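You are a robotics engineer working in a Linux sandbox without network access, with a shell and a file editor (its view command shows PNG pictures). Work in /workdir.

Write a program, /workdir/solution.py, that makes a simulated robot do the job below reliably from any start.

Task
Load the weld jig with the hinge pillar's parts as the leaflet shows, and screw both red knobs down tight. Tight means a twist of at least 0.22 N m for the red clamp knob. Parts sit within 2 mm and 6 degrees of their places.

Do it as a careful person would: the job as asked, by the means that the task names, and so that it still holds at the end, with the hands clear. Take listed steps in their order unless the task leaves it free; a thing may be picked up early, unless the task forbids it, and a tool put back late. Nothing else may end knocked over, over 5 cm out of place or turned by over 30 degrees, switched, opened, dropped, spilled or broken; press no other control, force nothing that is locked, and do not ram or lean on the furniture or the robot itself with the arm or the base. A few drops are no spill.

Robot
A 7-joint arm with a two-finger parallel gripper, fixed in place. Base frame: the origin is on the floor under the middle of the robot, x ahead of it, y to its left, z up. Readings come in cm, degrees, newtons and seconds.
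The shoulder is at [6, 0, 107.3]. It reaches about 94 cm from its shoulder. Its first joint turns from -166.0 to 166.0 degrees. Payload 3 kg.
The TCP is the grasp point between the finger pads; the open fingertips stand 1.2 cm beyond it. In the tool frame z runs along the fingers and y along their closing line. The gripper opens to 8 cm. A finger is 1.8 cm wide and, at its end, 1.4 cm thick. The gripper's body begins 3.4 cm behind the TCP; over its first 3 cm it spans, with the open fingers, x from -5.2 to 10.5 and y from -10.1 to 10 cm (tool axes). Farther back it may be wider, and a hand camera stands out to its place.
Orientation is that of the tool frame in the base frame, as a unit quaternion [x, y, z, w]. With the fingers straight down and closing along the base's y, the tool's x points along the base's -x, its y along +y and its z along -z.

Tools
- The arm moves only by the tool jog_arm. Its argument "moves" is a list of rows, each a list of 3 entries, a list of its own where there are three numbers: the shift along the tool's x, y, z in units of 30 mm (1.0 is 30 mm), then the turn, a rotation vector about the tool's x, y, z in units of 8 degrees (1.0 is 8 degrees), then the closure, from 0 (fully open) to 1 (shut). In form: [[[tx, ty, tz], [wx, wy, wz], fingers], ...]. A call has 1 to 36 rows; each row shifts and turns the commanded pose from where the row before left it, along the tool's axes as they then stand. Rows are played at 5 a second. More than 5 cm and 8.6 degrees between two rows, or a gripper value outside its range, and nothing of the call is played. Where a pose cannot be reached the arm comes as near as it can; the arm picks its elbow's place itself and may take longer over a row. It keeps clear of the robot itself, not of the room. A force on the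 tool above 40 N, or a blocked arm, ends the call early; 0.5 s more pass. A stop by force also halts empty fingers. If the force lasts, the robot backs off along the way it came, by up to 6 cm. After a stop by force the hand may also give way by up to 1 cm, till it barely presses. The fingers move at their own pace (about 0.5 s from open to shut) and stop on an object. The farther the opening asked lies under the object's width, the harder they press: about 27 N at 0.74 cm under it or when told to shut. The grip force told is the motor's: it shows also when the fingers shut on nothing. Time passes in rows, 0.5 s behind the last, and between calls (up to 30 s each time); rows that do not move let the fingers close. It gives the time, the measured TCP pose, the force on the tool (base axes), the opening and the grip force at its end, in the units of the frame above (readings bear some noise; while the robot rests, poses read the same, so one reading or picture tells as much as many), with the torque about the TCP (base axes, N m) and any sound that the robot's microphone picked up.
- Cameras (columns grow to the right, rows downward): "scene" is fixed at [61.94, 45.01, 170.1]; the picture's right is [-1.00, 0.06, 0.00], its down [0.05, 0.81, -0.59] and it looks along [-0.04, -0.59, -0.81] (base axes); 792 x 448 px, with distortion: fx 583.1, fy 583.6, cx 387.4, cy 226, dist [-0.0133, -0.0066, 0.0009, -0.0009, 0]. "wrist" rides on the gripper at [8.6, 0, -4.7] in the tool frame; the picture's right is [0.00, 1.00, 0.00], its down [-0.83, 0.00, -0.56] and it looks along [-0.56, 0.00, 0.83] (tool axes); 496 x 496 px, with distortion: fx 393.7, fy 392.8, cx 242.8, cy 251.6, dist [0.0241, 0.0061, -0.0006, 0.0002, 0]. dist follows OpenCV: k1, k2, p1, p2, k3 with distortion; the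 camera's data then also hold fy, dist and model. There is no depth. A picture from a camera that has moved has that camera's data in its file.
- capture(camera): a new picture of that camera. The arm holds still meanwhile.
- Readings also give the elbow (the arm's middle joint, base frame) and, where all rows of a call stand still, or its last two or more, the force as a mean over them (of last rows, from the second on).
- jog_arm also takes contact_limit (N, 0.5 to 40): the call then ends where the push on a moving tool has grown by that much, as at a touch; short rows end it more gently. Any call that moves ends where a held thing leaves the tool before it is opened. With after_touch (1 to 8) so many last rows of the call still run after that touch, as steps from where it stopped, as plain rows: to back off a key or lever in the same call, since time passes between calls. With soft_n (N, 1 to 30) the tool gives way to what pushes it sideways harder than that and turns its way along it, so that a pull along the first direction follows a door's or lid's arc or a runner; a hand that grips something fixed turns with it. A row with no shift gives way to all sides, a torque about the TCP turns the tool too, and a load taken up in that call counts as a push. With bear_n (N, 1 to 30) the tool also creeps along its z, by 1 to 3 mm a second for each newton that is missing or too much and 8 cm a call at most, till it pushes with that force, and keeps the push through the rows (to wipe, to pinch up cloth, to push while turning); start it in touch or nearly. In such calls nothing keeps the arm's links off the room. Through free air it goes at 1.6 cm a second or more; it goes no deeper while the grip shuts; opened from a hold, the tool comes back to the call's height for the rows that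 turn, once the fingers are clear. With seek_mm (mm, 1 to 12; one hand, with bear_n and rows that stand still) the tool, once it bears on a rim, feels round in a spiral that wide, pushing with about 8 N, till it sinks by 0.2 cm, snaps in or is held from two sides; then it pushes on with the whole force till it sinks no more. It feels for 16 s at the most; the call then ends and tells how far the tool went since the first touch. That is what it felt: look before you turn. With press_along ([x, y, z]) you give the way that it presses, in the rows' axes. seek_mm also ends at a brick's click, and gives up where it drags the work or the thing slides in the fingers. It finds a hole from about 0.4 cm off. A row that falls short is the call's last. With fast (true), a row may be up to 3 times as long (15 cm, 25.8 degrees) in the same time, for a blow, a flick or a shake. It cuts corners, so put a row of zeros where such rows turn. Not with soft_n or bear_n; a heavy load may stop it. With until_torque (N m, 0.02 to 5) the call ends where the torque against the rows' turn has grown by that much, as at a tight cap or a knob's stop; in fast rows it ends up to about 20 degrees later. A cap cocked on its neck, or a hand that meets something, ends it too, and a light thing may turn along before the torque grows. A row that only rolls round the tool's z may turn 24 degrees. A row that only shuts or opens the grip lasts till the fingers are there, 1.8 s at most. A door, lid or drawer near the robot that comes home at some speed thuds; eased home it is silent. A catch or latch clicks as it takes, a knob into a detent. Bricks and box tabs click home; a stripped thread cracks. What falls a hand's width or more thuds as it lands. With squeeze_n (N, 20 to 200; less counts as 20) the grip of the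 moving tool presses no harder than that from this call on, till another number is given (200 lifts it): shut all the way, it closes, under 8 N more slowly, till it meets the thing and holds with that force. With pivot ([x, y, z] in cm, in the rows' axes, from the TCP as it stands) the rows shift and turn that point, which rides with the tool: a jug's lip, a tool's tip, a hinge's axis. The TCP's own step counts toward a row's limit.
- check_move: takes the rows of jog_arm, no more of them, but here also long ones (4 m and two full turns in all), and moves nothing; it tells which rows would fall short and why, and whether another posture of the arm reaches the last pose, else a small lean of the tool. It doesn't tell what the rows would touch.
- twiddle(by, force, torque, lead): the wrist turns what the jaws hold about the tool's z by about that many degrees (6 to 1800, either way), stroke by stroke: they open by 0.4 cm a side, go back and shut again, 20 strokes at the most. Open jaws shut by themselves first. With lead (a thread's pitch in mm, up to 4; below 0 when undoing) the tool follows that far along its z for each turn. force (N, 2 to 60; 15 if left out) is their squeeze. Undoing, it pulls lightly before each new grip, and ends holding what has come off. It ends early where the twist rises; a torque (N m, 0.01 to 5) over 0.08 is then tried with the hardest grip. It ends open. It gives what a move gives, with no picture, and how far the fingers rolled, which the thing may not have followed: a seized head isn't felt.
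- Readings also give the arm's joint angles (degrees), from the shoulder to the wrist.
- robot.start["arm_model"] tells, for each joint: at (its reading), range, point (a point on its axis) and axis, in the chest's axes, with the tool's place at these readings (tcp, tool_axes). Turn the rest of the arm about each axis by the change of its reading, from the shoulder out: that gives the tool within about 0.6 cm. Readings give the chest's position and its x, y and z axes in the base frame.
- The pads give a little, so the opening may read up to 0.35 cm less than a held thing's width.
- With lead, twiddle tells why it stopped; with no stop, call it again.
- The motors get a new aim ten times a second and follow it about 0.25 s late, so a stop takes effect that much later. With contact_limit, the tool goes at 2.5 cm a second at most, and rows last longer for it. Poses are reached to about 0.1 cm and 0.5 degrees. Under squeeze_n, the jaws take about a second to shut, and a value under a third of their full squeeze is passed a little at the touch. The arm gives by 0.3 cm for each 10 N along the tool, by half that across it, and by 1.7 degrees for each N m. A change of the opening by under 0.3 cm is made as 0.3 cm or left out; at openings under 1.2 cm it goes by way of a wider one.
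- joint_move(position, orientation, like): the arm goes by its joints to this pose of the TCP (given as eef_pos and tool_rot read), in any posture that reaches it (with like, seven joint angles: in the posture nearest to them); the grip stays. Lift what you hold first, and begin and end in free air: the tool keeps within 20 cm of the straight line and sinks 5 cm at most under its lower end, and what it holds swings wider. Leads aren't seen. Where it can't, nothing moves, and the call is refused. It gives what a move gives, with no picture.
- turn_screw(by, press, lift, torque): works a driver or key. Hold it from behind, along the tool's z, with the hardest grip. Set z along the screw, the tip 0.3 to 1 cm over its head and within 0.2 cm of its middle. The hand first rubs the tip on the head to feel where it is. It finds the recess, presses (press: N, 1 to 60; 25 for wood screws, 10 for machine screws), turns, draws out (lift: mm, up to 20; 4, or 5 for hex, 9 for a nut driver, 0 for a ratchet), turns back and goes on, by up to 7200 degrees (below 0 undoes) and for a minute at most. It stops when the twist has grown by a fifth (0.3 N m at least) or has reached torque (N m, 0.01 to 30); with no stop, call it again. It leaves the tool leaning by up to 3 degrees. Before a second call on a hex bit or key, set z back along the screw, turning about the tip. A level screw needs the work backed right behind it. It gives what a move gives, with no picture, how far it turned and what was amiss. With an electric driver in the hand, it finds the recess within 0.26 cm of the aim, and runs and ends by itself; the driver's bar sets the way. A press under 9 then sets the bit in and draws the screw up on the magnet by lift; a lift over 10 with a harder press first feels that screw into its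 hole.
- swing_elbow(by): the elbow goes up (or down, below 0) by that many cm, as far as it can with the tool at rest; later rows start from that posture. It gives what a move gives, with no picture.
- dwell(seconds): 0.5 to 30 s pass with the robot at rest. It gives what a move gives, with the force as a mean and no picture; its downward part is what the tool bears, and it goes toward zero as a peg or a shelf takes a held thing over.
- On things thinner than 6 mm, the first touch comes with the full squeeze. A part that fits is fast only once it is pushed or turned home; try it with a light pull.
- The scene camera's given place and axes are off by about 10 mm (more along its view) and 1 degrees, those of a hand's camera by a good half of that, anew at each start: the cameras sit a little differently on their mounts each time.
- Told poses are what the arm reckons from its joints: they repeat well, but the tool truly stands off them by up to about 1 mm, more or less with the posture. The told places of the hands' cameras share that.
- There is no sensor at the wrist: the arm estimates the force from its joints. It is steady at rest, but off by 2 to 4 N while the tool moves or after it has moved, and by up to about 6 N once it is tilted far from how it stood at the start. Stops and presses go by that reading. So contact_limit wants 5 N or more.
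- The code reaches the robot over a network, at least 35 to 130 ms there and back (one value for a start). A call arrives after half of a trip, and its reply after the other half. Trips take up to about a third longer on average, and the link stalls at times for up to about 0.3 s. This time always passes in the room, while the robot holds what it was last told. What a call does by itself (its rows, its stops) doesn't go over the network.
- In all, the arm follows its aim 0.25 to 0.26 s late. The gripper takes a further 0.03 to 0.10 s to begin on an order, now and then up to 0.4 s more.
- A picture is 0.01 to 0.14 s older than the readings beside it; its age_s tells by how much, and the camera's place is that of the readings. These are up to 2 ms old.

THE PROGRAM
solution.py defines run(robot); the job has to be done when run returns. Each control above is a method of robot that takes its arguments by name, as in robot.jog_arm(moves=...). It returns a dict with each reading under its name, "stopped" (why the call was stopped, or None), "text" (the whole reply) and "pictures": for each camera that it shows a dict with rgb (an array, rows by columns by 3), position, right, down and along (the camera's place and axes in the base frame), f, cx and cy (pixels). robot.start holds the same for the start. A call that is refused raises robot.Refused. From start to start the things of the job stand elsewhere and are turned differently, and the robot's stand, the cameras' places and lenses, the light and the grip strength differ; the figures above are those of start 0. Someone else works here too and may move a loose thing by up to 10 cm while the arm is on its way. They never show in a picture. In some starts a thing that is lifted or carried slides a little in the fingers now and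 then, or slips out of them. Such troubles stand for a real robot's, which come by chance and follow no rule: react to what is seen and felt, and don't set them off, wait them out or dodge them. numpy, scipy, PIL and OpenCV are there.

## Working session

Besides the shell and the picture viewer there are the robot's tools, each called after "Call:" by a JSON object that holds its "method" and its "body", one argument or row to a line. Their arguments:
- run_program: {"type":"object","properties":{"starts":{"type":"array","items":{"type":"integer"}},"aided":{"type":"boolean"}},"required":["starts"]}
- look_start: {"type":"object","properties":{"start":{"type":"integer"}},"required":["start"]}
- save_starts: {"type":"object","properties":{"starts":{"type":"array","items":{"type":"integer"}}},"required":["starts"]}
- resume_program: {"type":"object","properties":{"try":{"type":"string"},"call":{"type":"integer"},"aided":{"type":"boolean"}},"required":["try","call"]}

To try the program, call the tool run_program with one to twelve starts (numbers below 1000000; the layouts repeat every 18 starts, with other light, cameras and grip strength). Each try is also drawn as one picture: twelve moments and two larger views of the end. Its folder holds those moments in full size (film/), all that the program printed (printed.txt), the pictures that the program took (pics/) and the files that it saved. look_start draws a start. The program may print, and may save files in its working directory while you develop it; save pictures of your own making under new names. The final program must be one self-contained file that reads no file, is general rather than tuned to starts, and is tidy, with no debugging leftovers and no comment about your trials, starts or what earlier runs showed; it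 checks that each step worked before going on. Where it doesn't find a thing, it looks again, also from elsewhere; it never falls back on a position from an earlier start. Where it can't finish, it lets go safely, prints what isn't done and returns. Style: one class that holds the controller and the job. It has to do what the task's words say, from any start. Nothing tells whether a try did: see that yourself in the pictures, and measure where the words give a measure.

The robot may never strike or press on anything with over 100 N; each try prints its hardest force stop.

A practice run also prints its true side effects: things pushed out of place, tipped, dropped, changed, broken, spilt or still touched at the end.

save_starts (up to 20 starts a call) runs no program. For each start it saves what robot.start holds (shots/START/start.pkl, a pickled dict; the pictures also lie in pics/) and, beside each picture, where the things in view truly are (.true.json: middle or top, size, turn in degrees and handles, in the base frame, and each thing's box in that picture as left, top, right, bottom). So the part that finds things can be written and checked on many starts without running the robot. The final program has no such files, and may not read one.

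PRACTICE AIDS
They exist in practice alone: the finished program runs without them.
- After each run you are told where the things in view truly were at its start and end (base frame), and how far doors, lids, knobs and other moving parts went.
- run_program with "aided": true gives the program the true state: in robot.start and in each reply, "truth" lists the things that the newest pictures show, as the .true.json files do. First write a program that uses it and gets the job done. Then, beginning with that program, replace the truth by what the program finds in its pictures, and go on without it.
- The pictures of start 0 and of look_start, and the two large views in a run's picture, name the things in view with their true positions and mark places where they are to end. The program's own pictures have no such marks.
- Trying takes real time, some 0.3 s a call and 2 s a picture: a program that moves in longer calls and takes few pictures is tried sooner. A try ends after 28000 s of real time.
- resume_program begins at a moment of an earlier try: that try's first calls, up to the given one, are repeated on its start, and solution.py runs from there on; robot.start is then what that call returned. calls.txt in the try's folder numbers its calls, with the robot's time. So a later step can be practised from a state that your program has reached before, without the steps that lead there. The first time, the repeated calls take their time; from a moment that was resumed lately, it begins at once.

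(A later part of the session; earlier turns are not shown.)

View /tmp/pC.png

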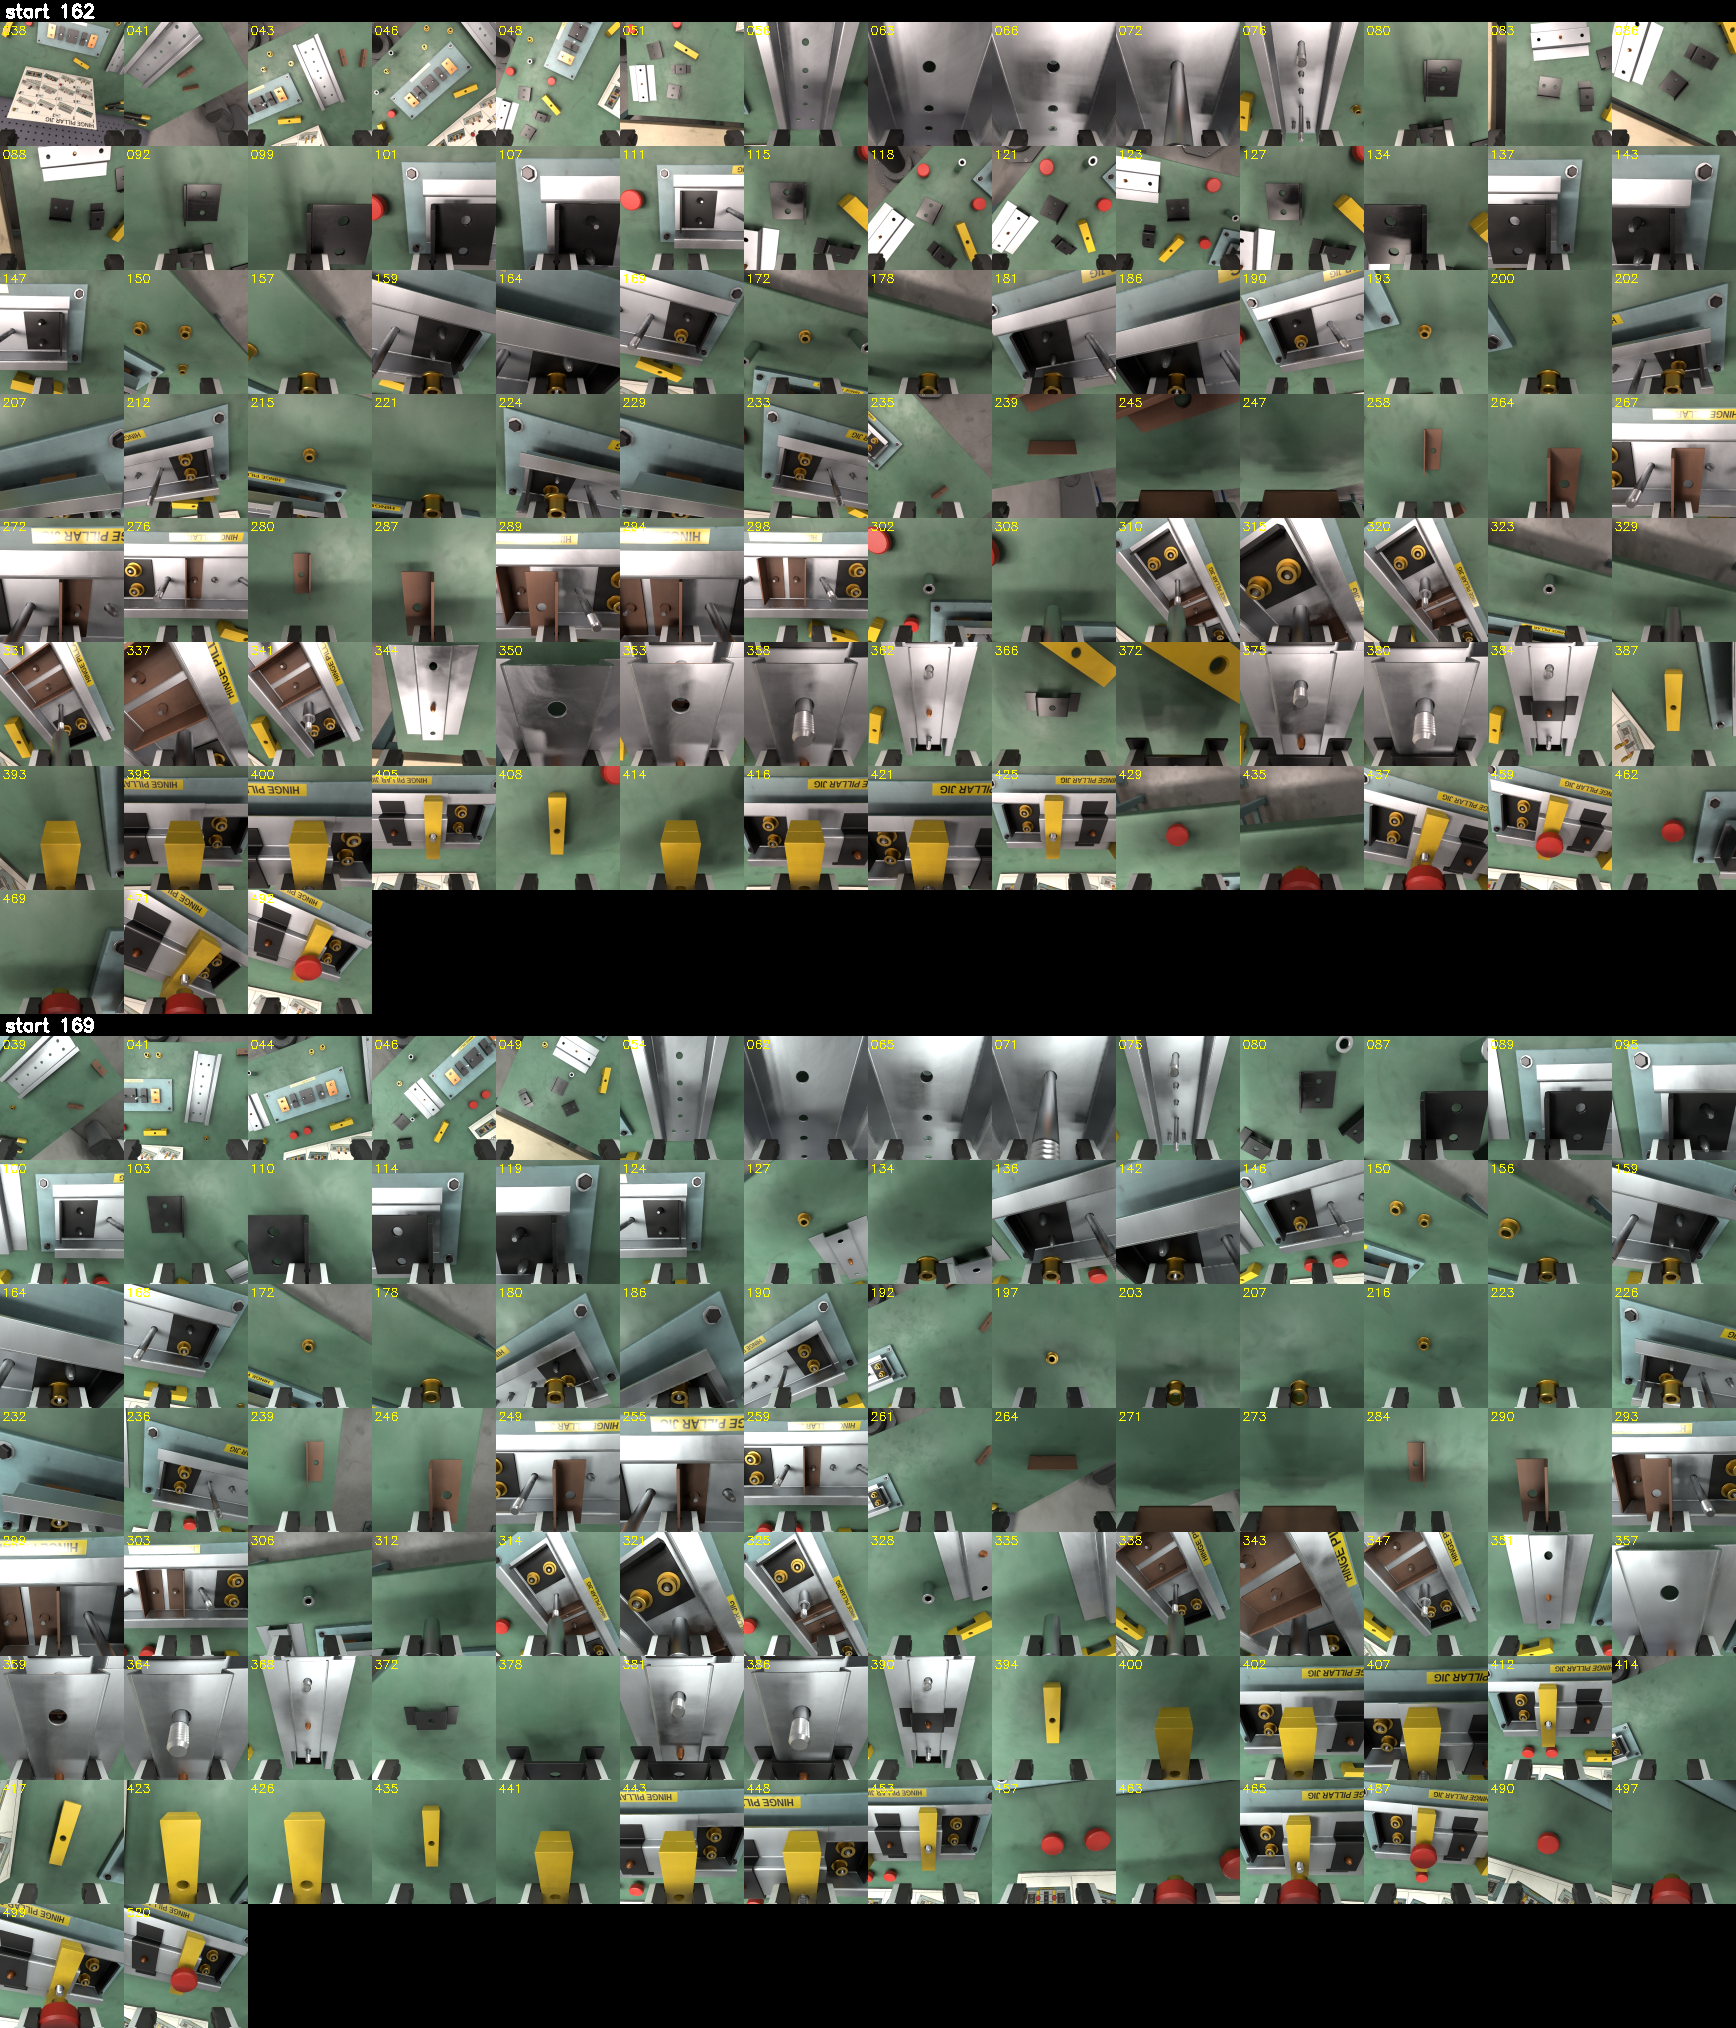

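View /tmp/pD.png

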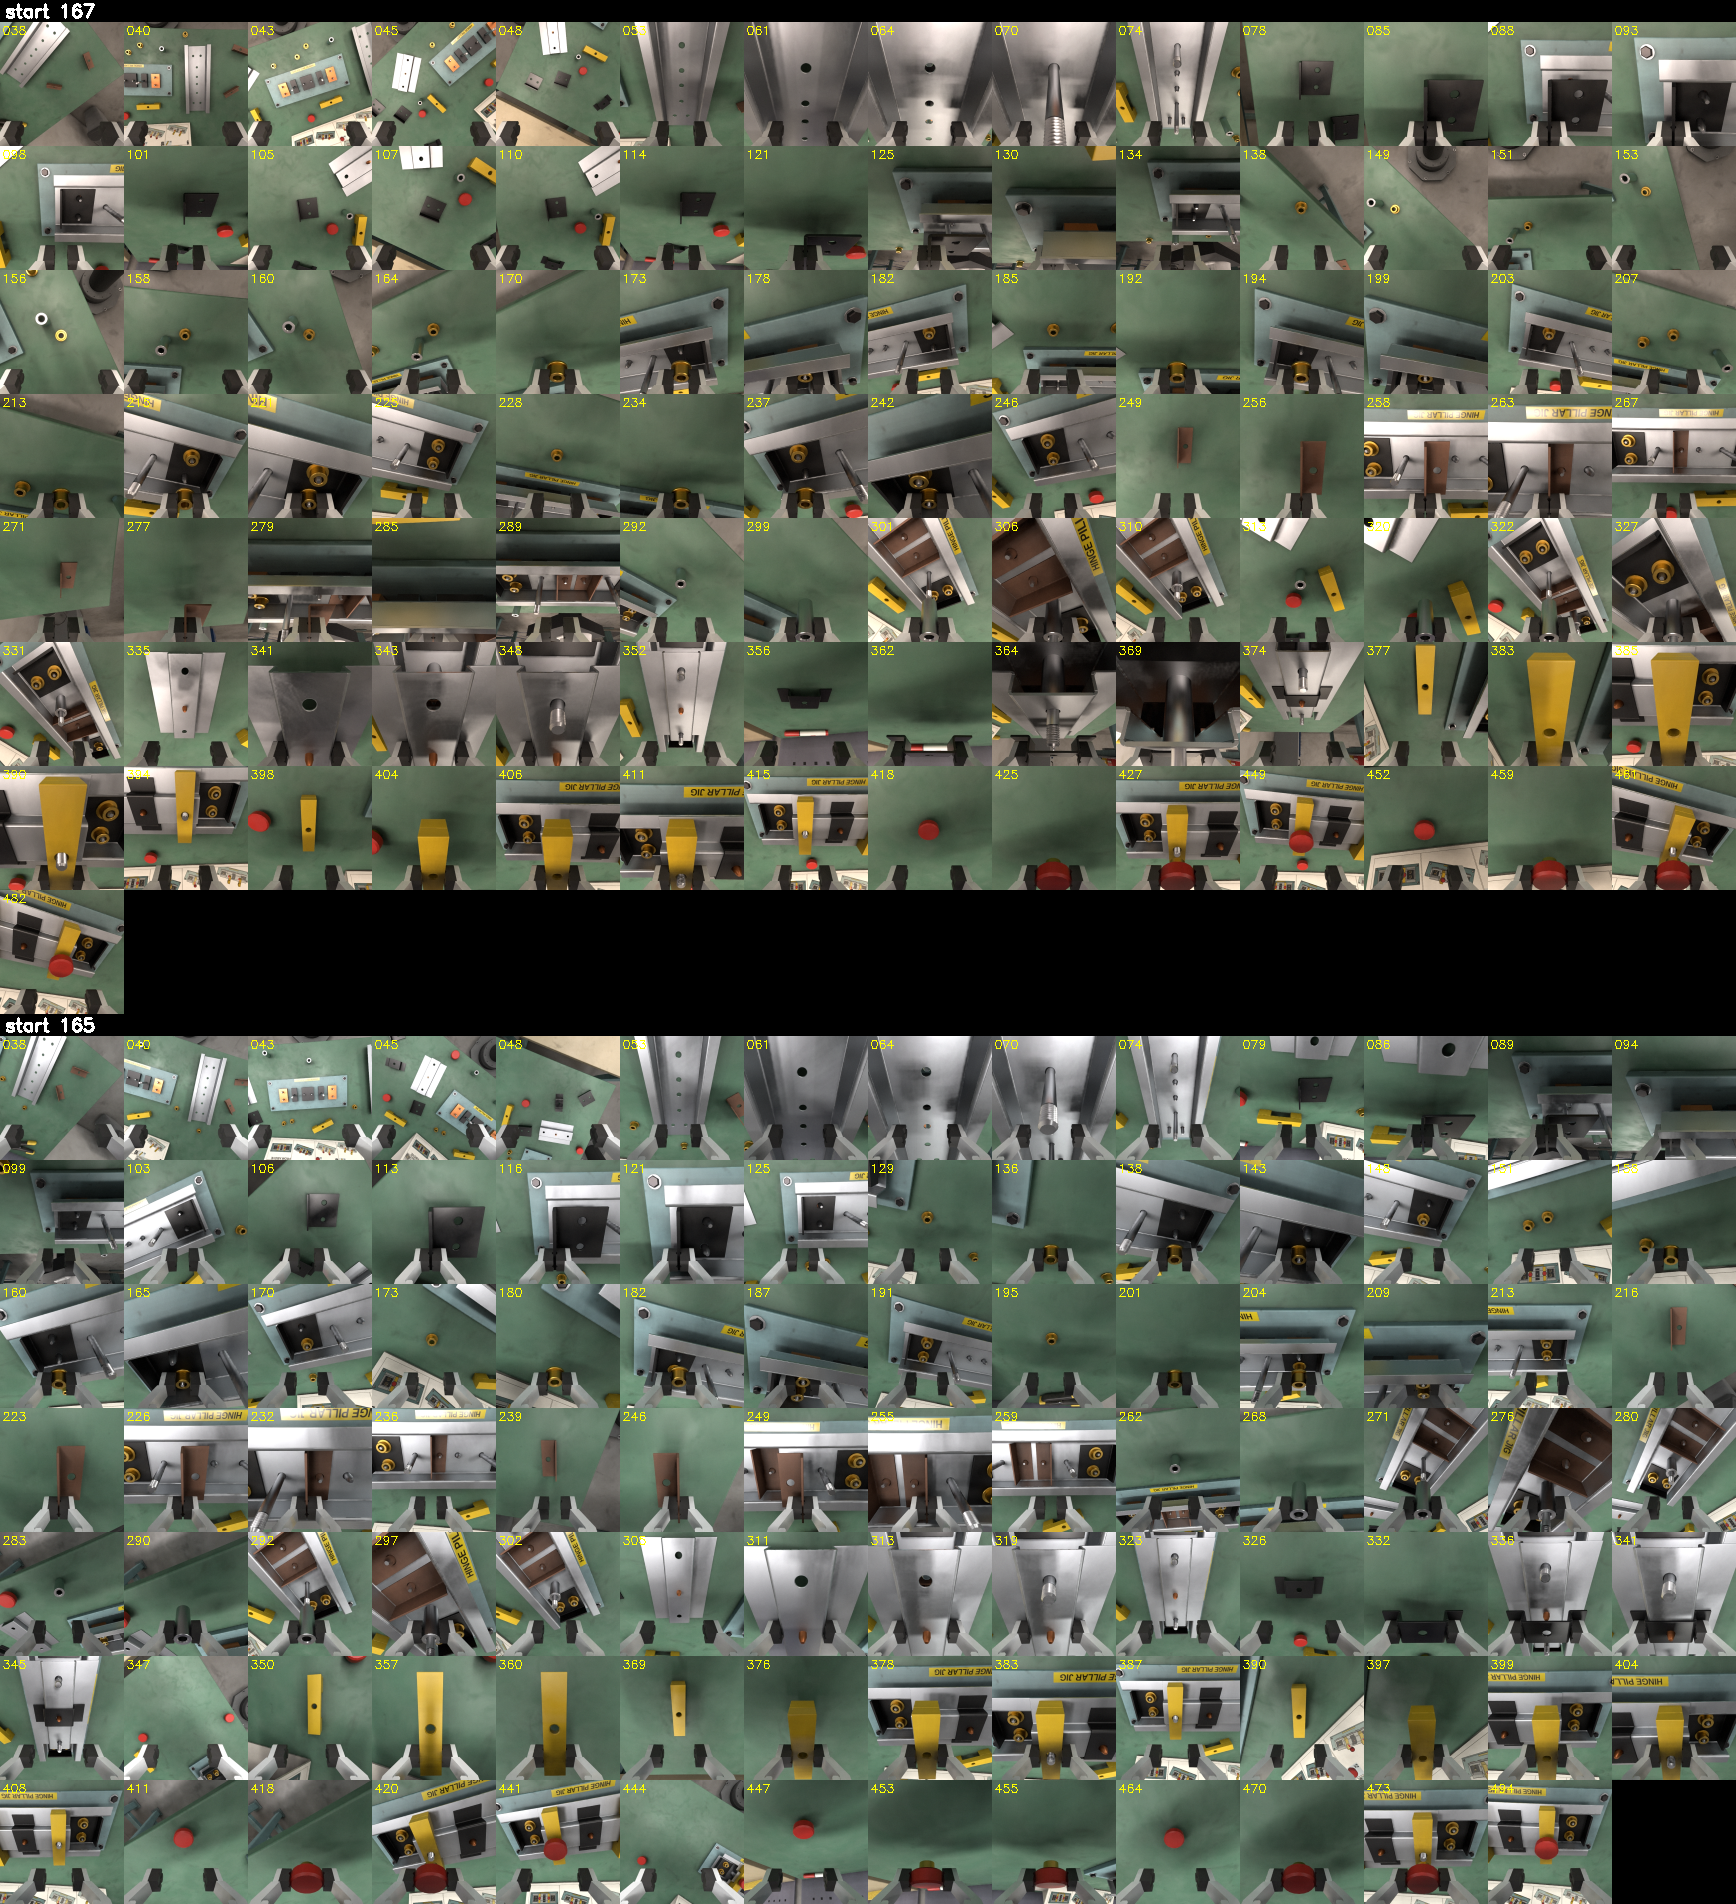

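View /tmp/pE.png

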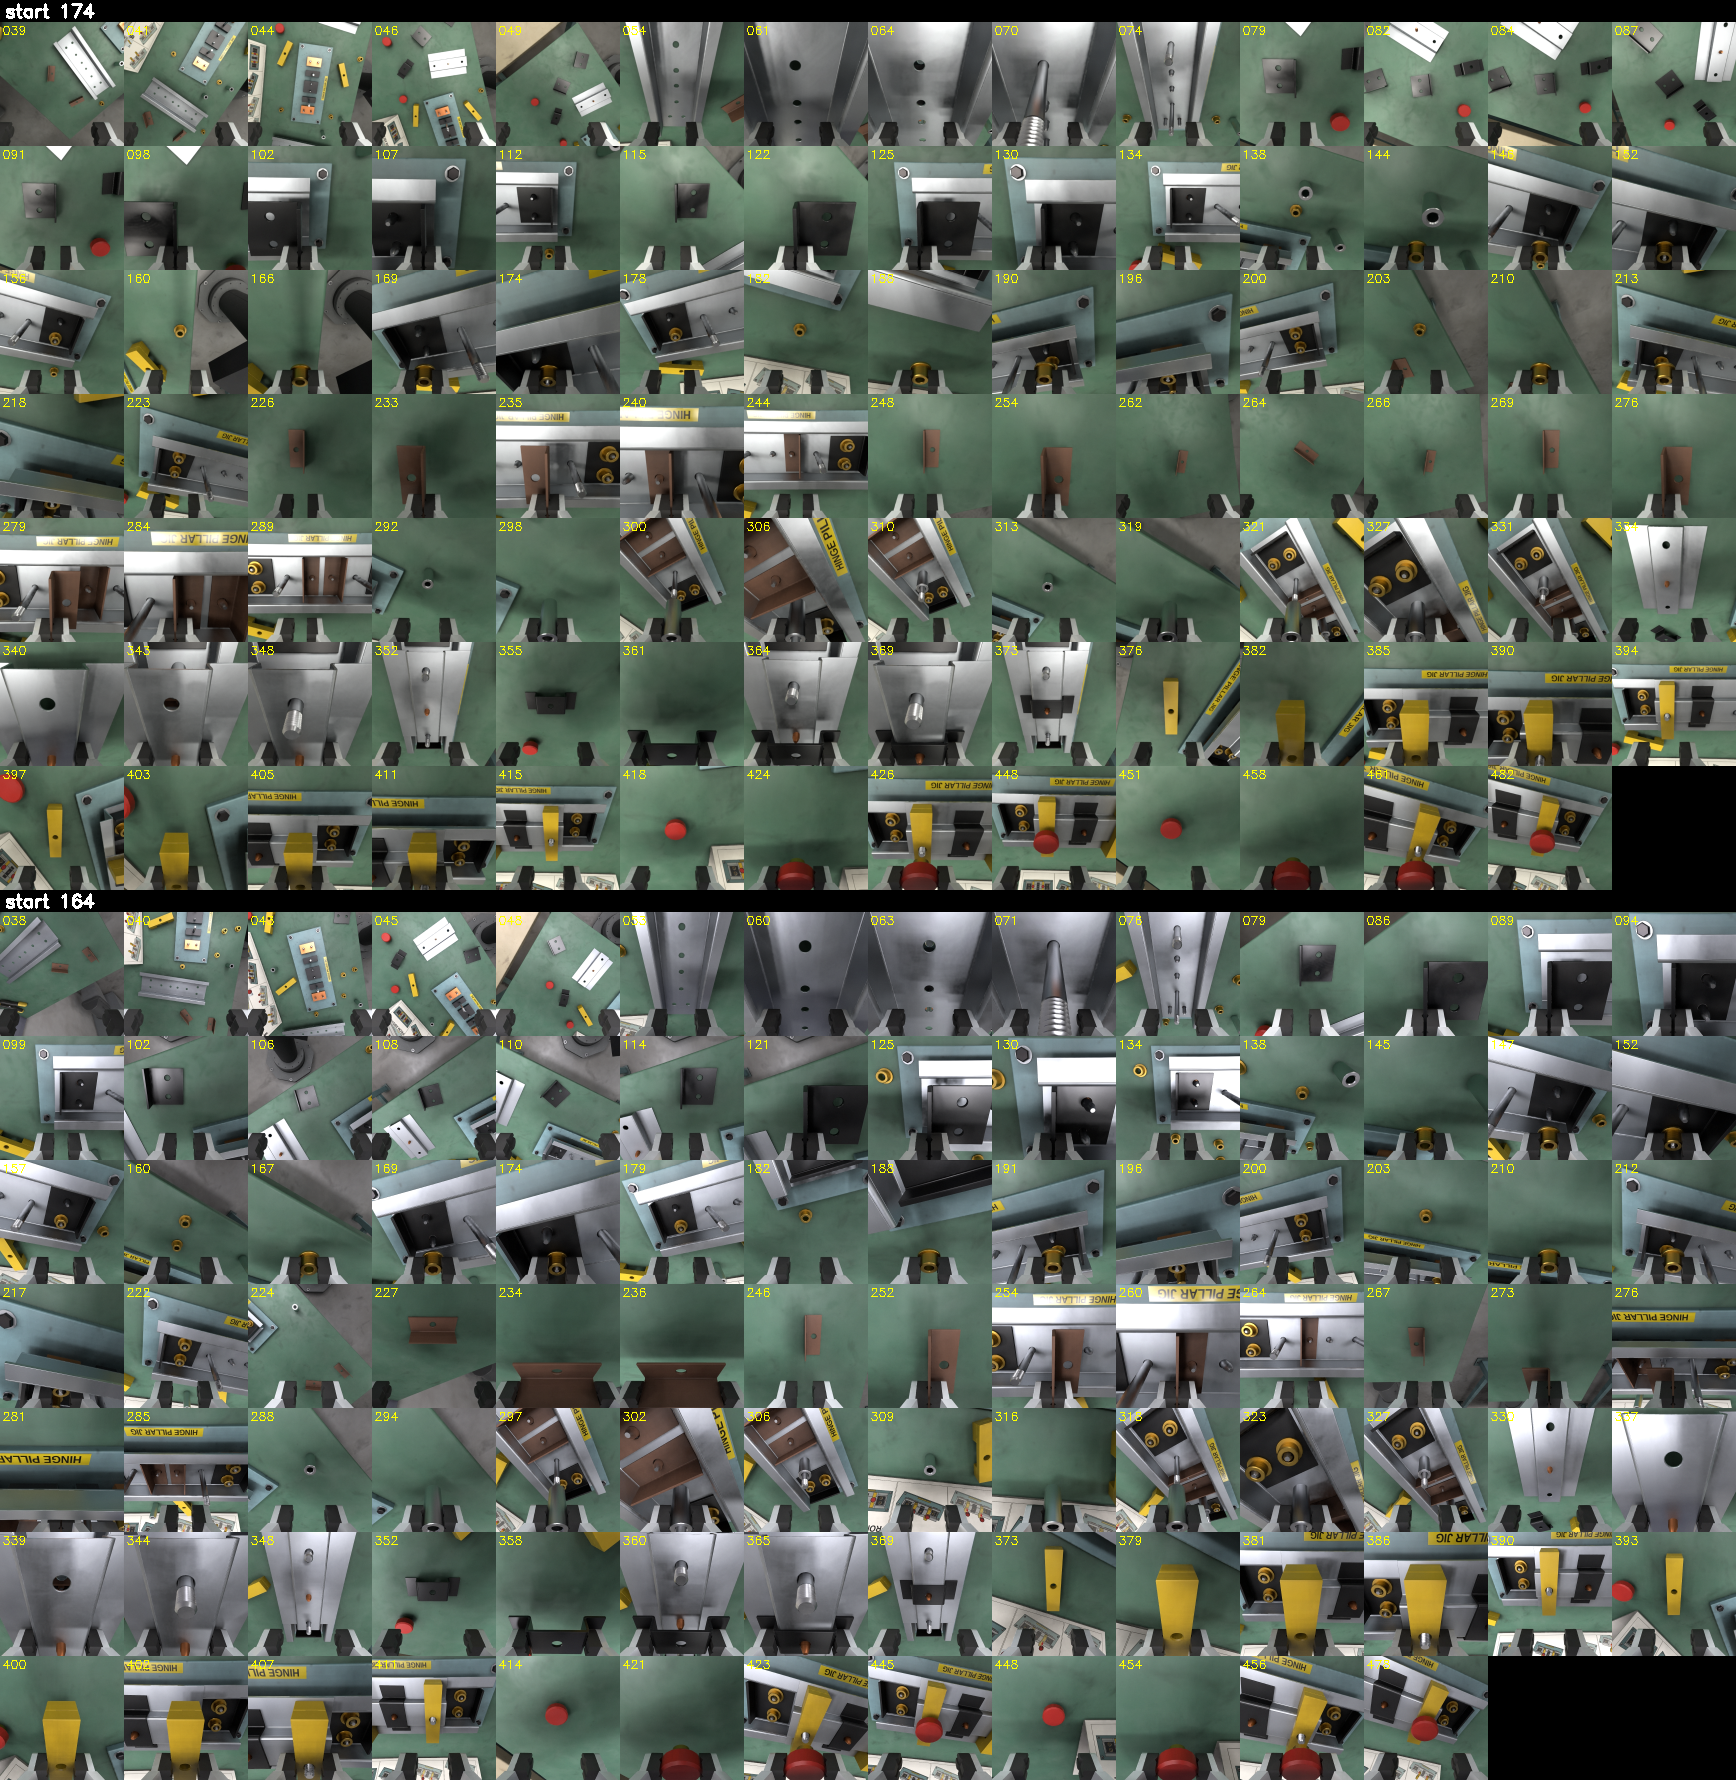

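View /tmp/pF.png

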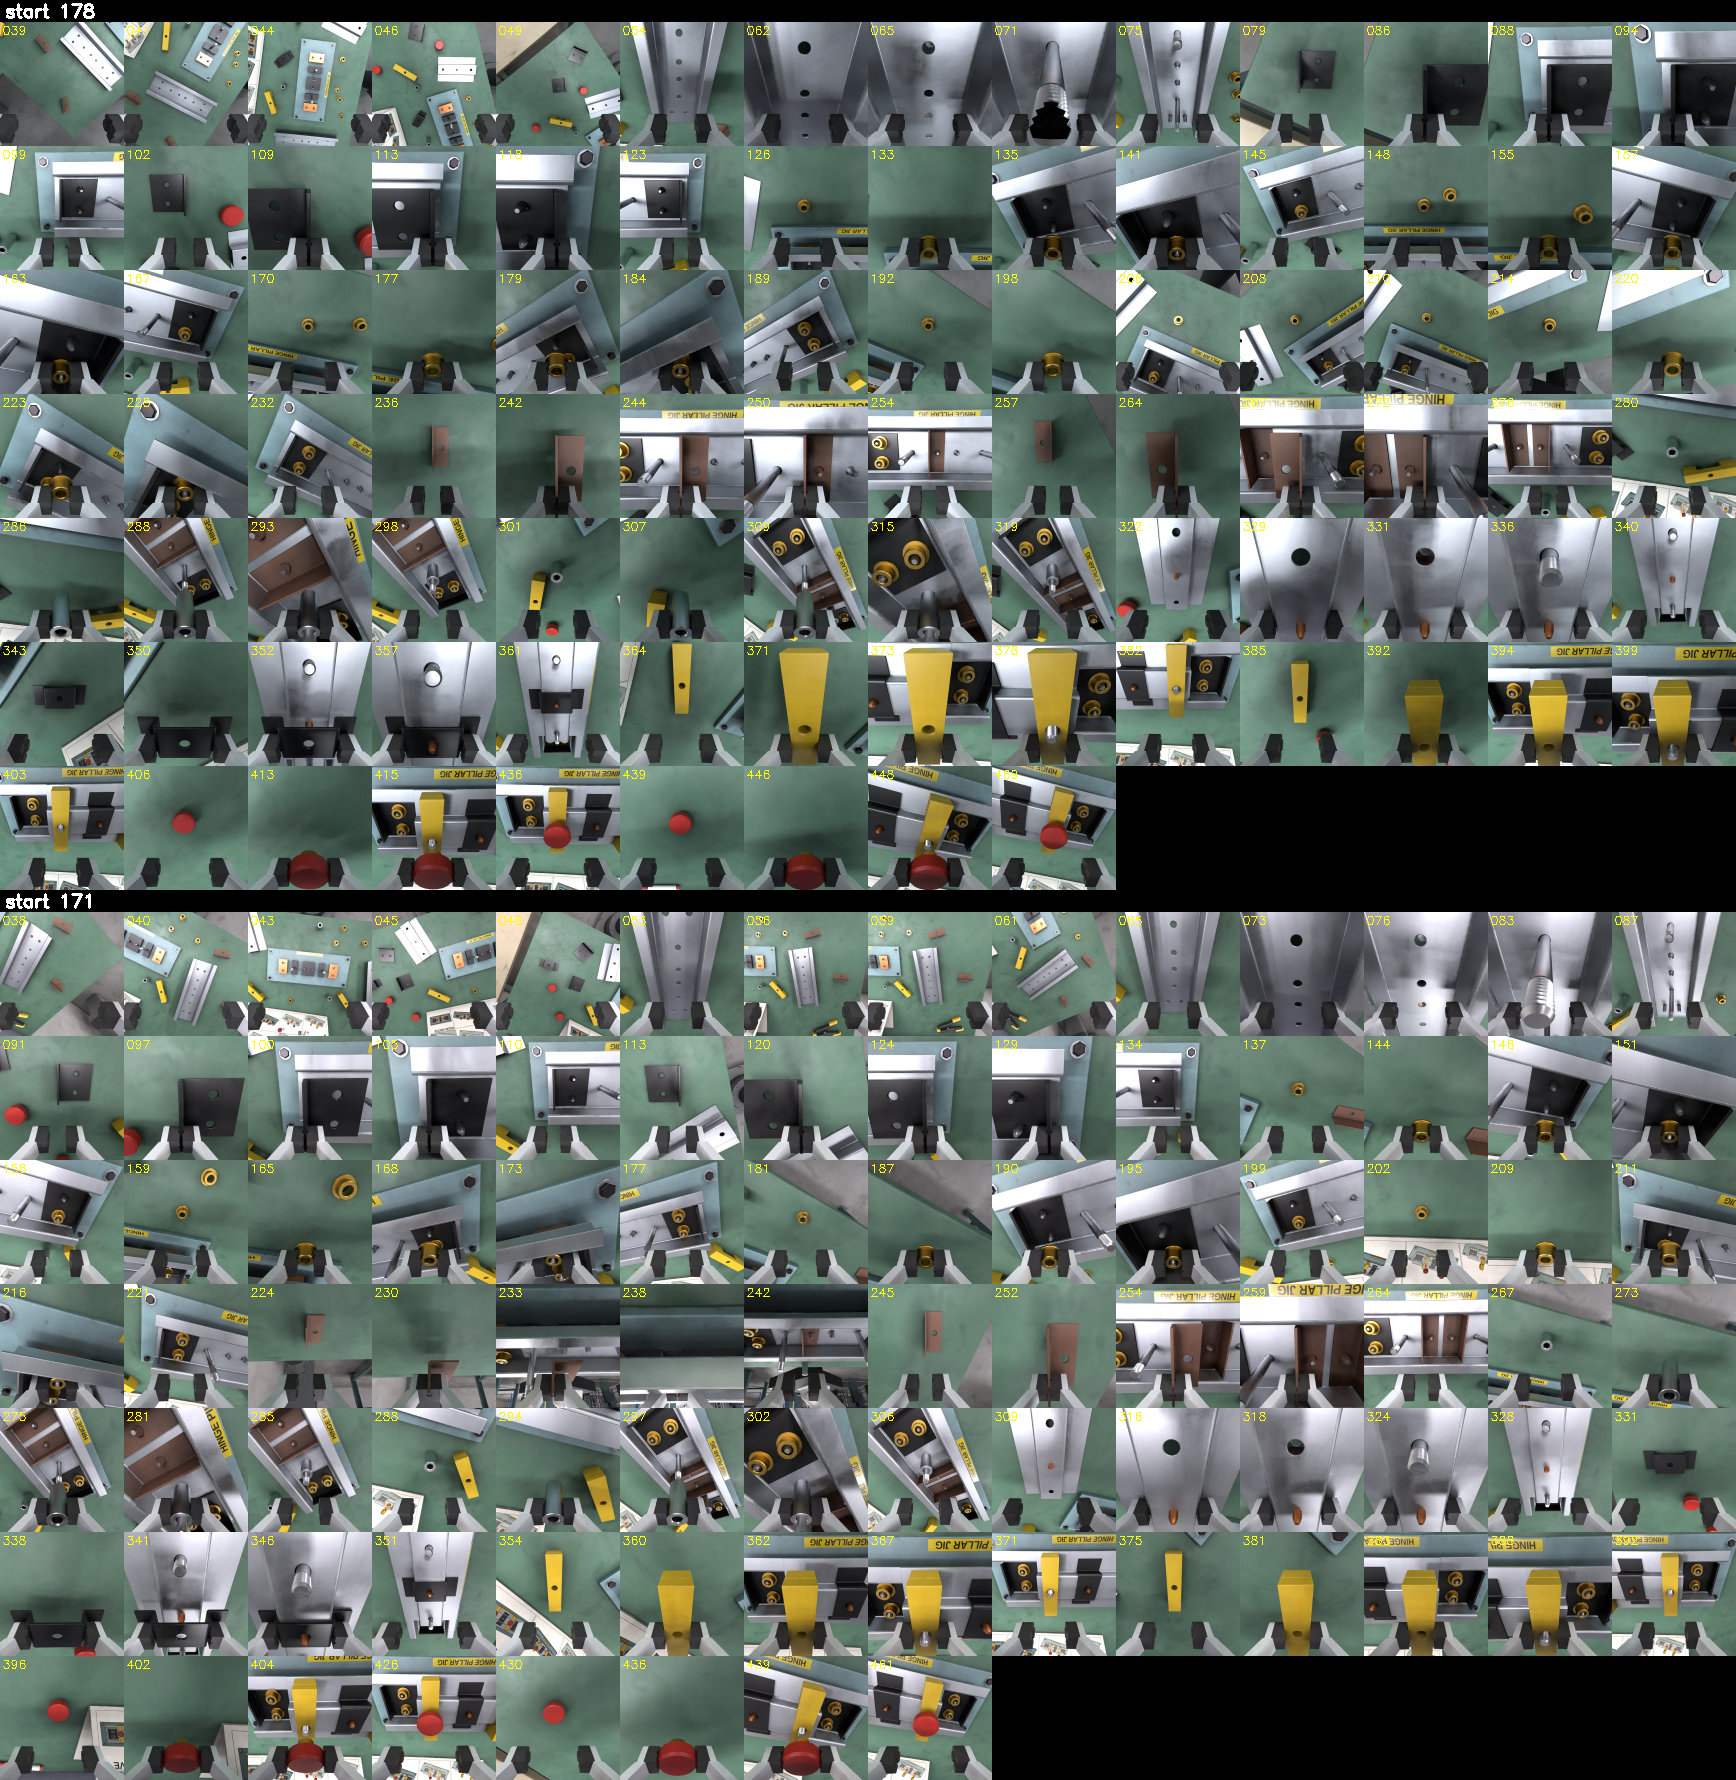

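View /tmp/pG.png

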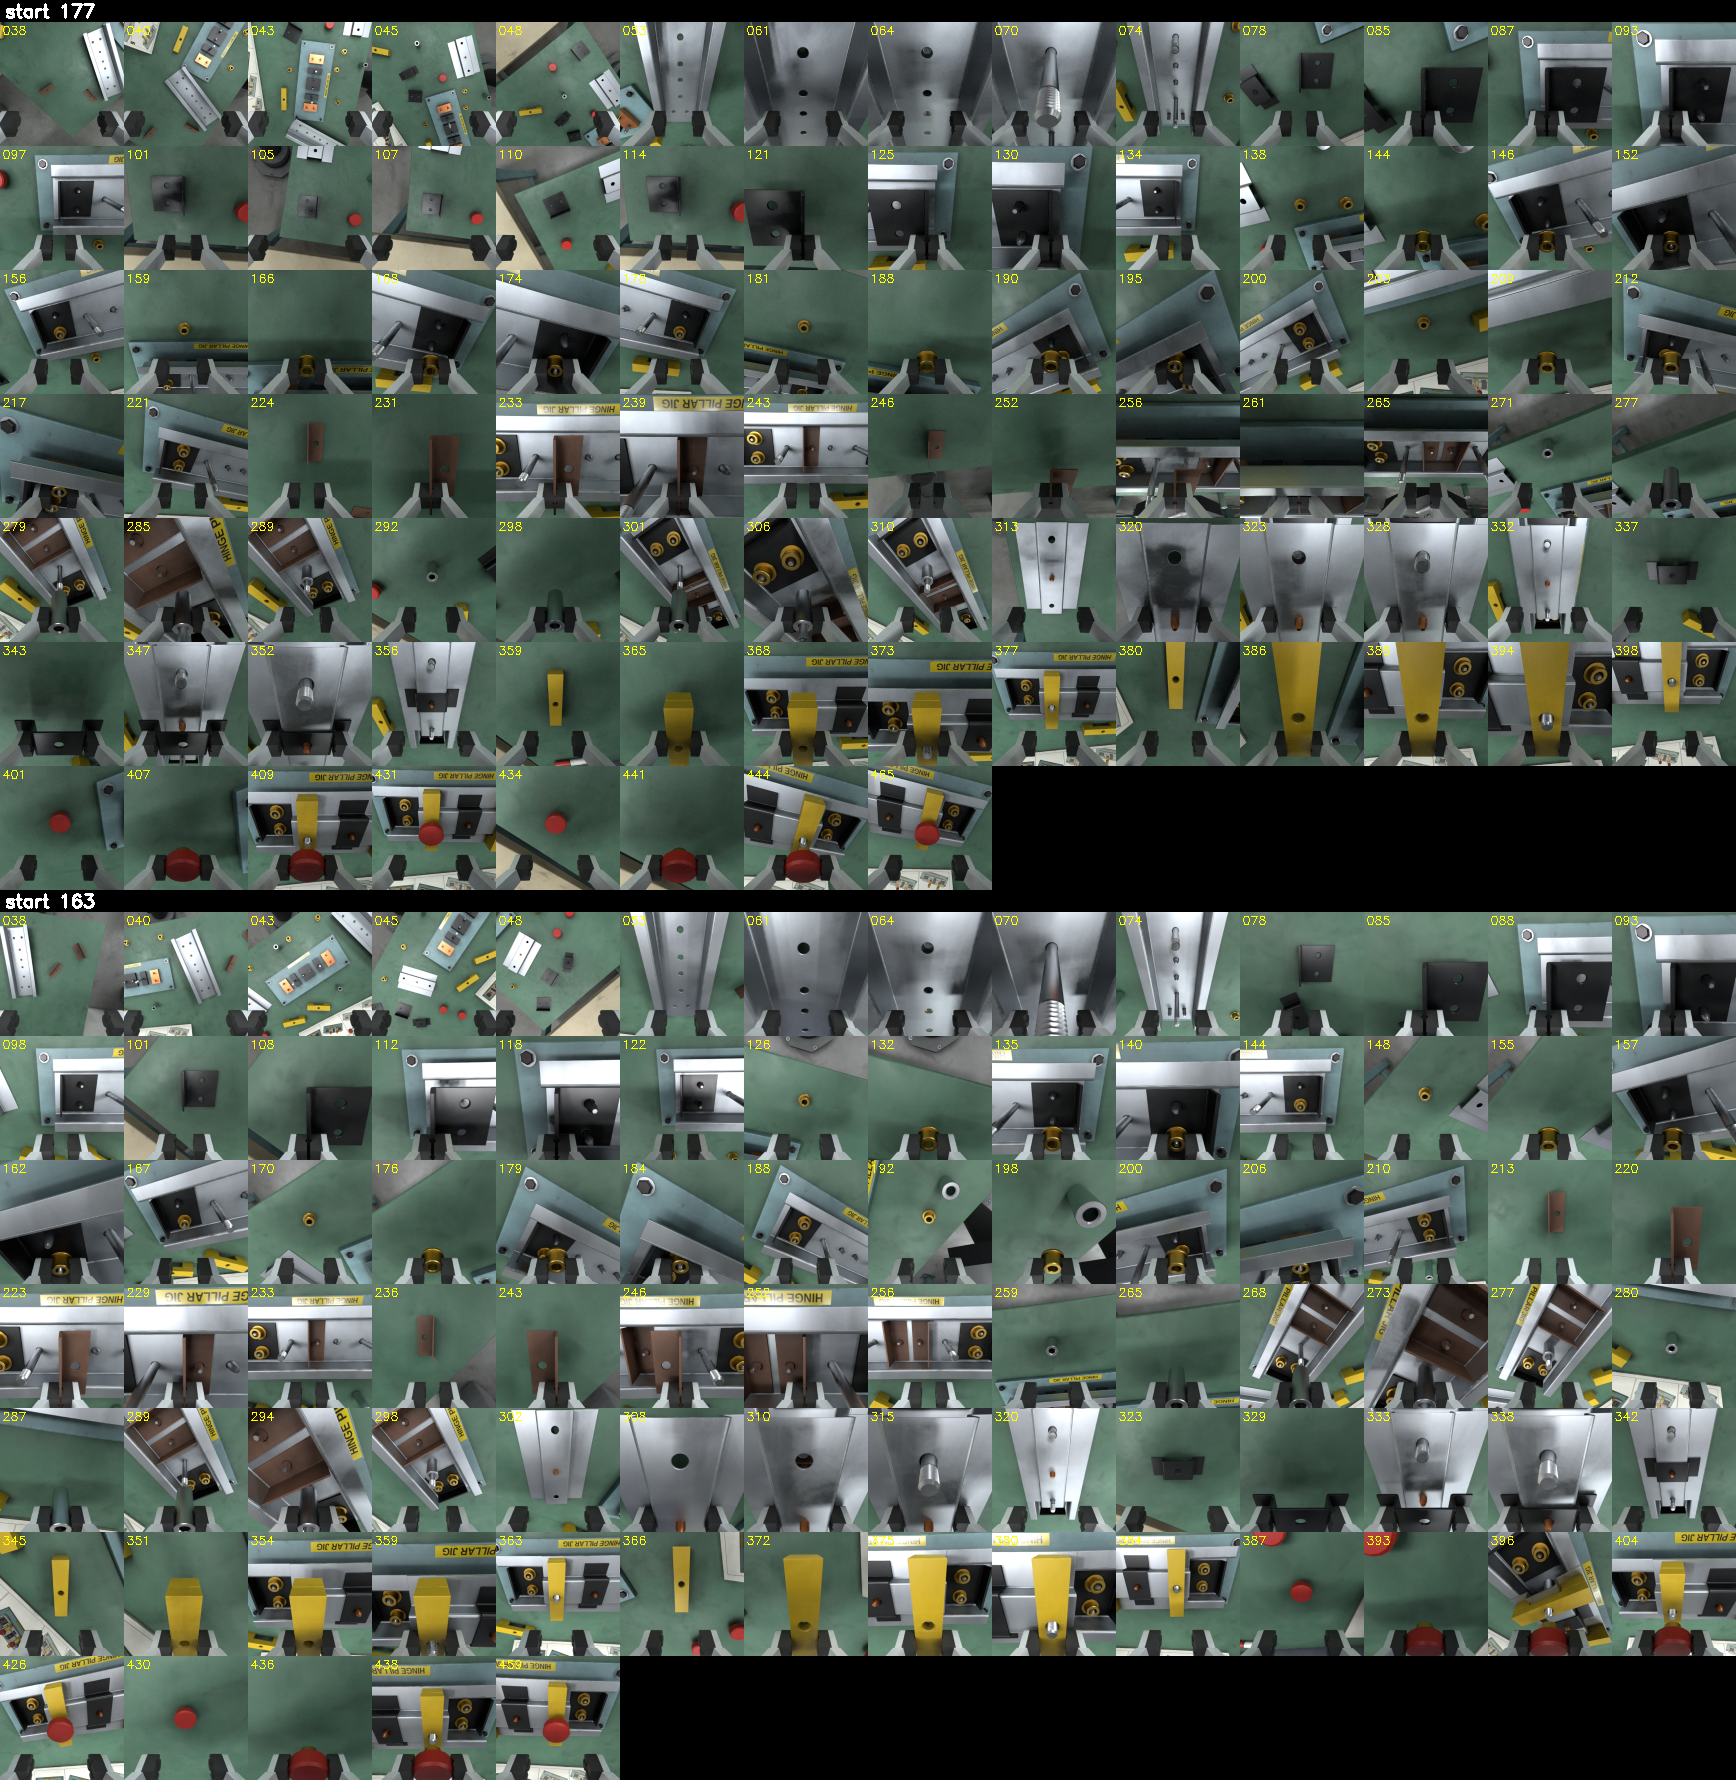

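View /tmp/pH.png

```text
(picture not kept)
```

```bash
cd /workdir; cmp solution.py runs/039_start178/solution.py && cmp solution.py runs/037_start161/solution.py && echo "same file as tried"; grep -nE "open\(|pickle|truth|imwrite|imread|print\(|^class |^import |^from |TODO|debug" solution.py; python3 -m py_compile solution.py && echo compiles
```

```text
same file as tried
7:from itertools import combinations, product
8:from types import SimpleNamespace
10:import cv2
11:import numpy as np
12:from numpy.linalg import inv, norm
13:from scipy.spatial.transform import Rotation
257:class JigLoader:
1652:        print(f"Not done: {undone}." if undone else "The jig is loaded and both knobs are tight.")
compiles
```

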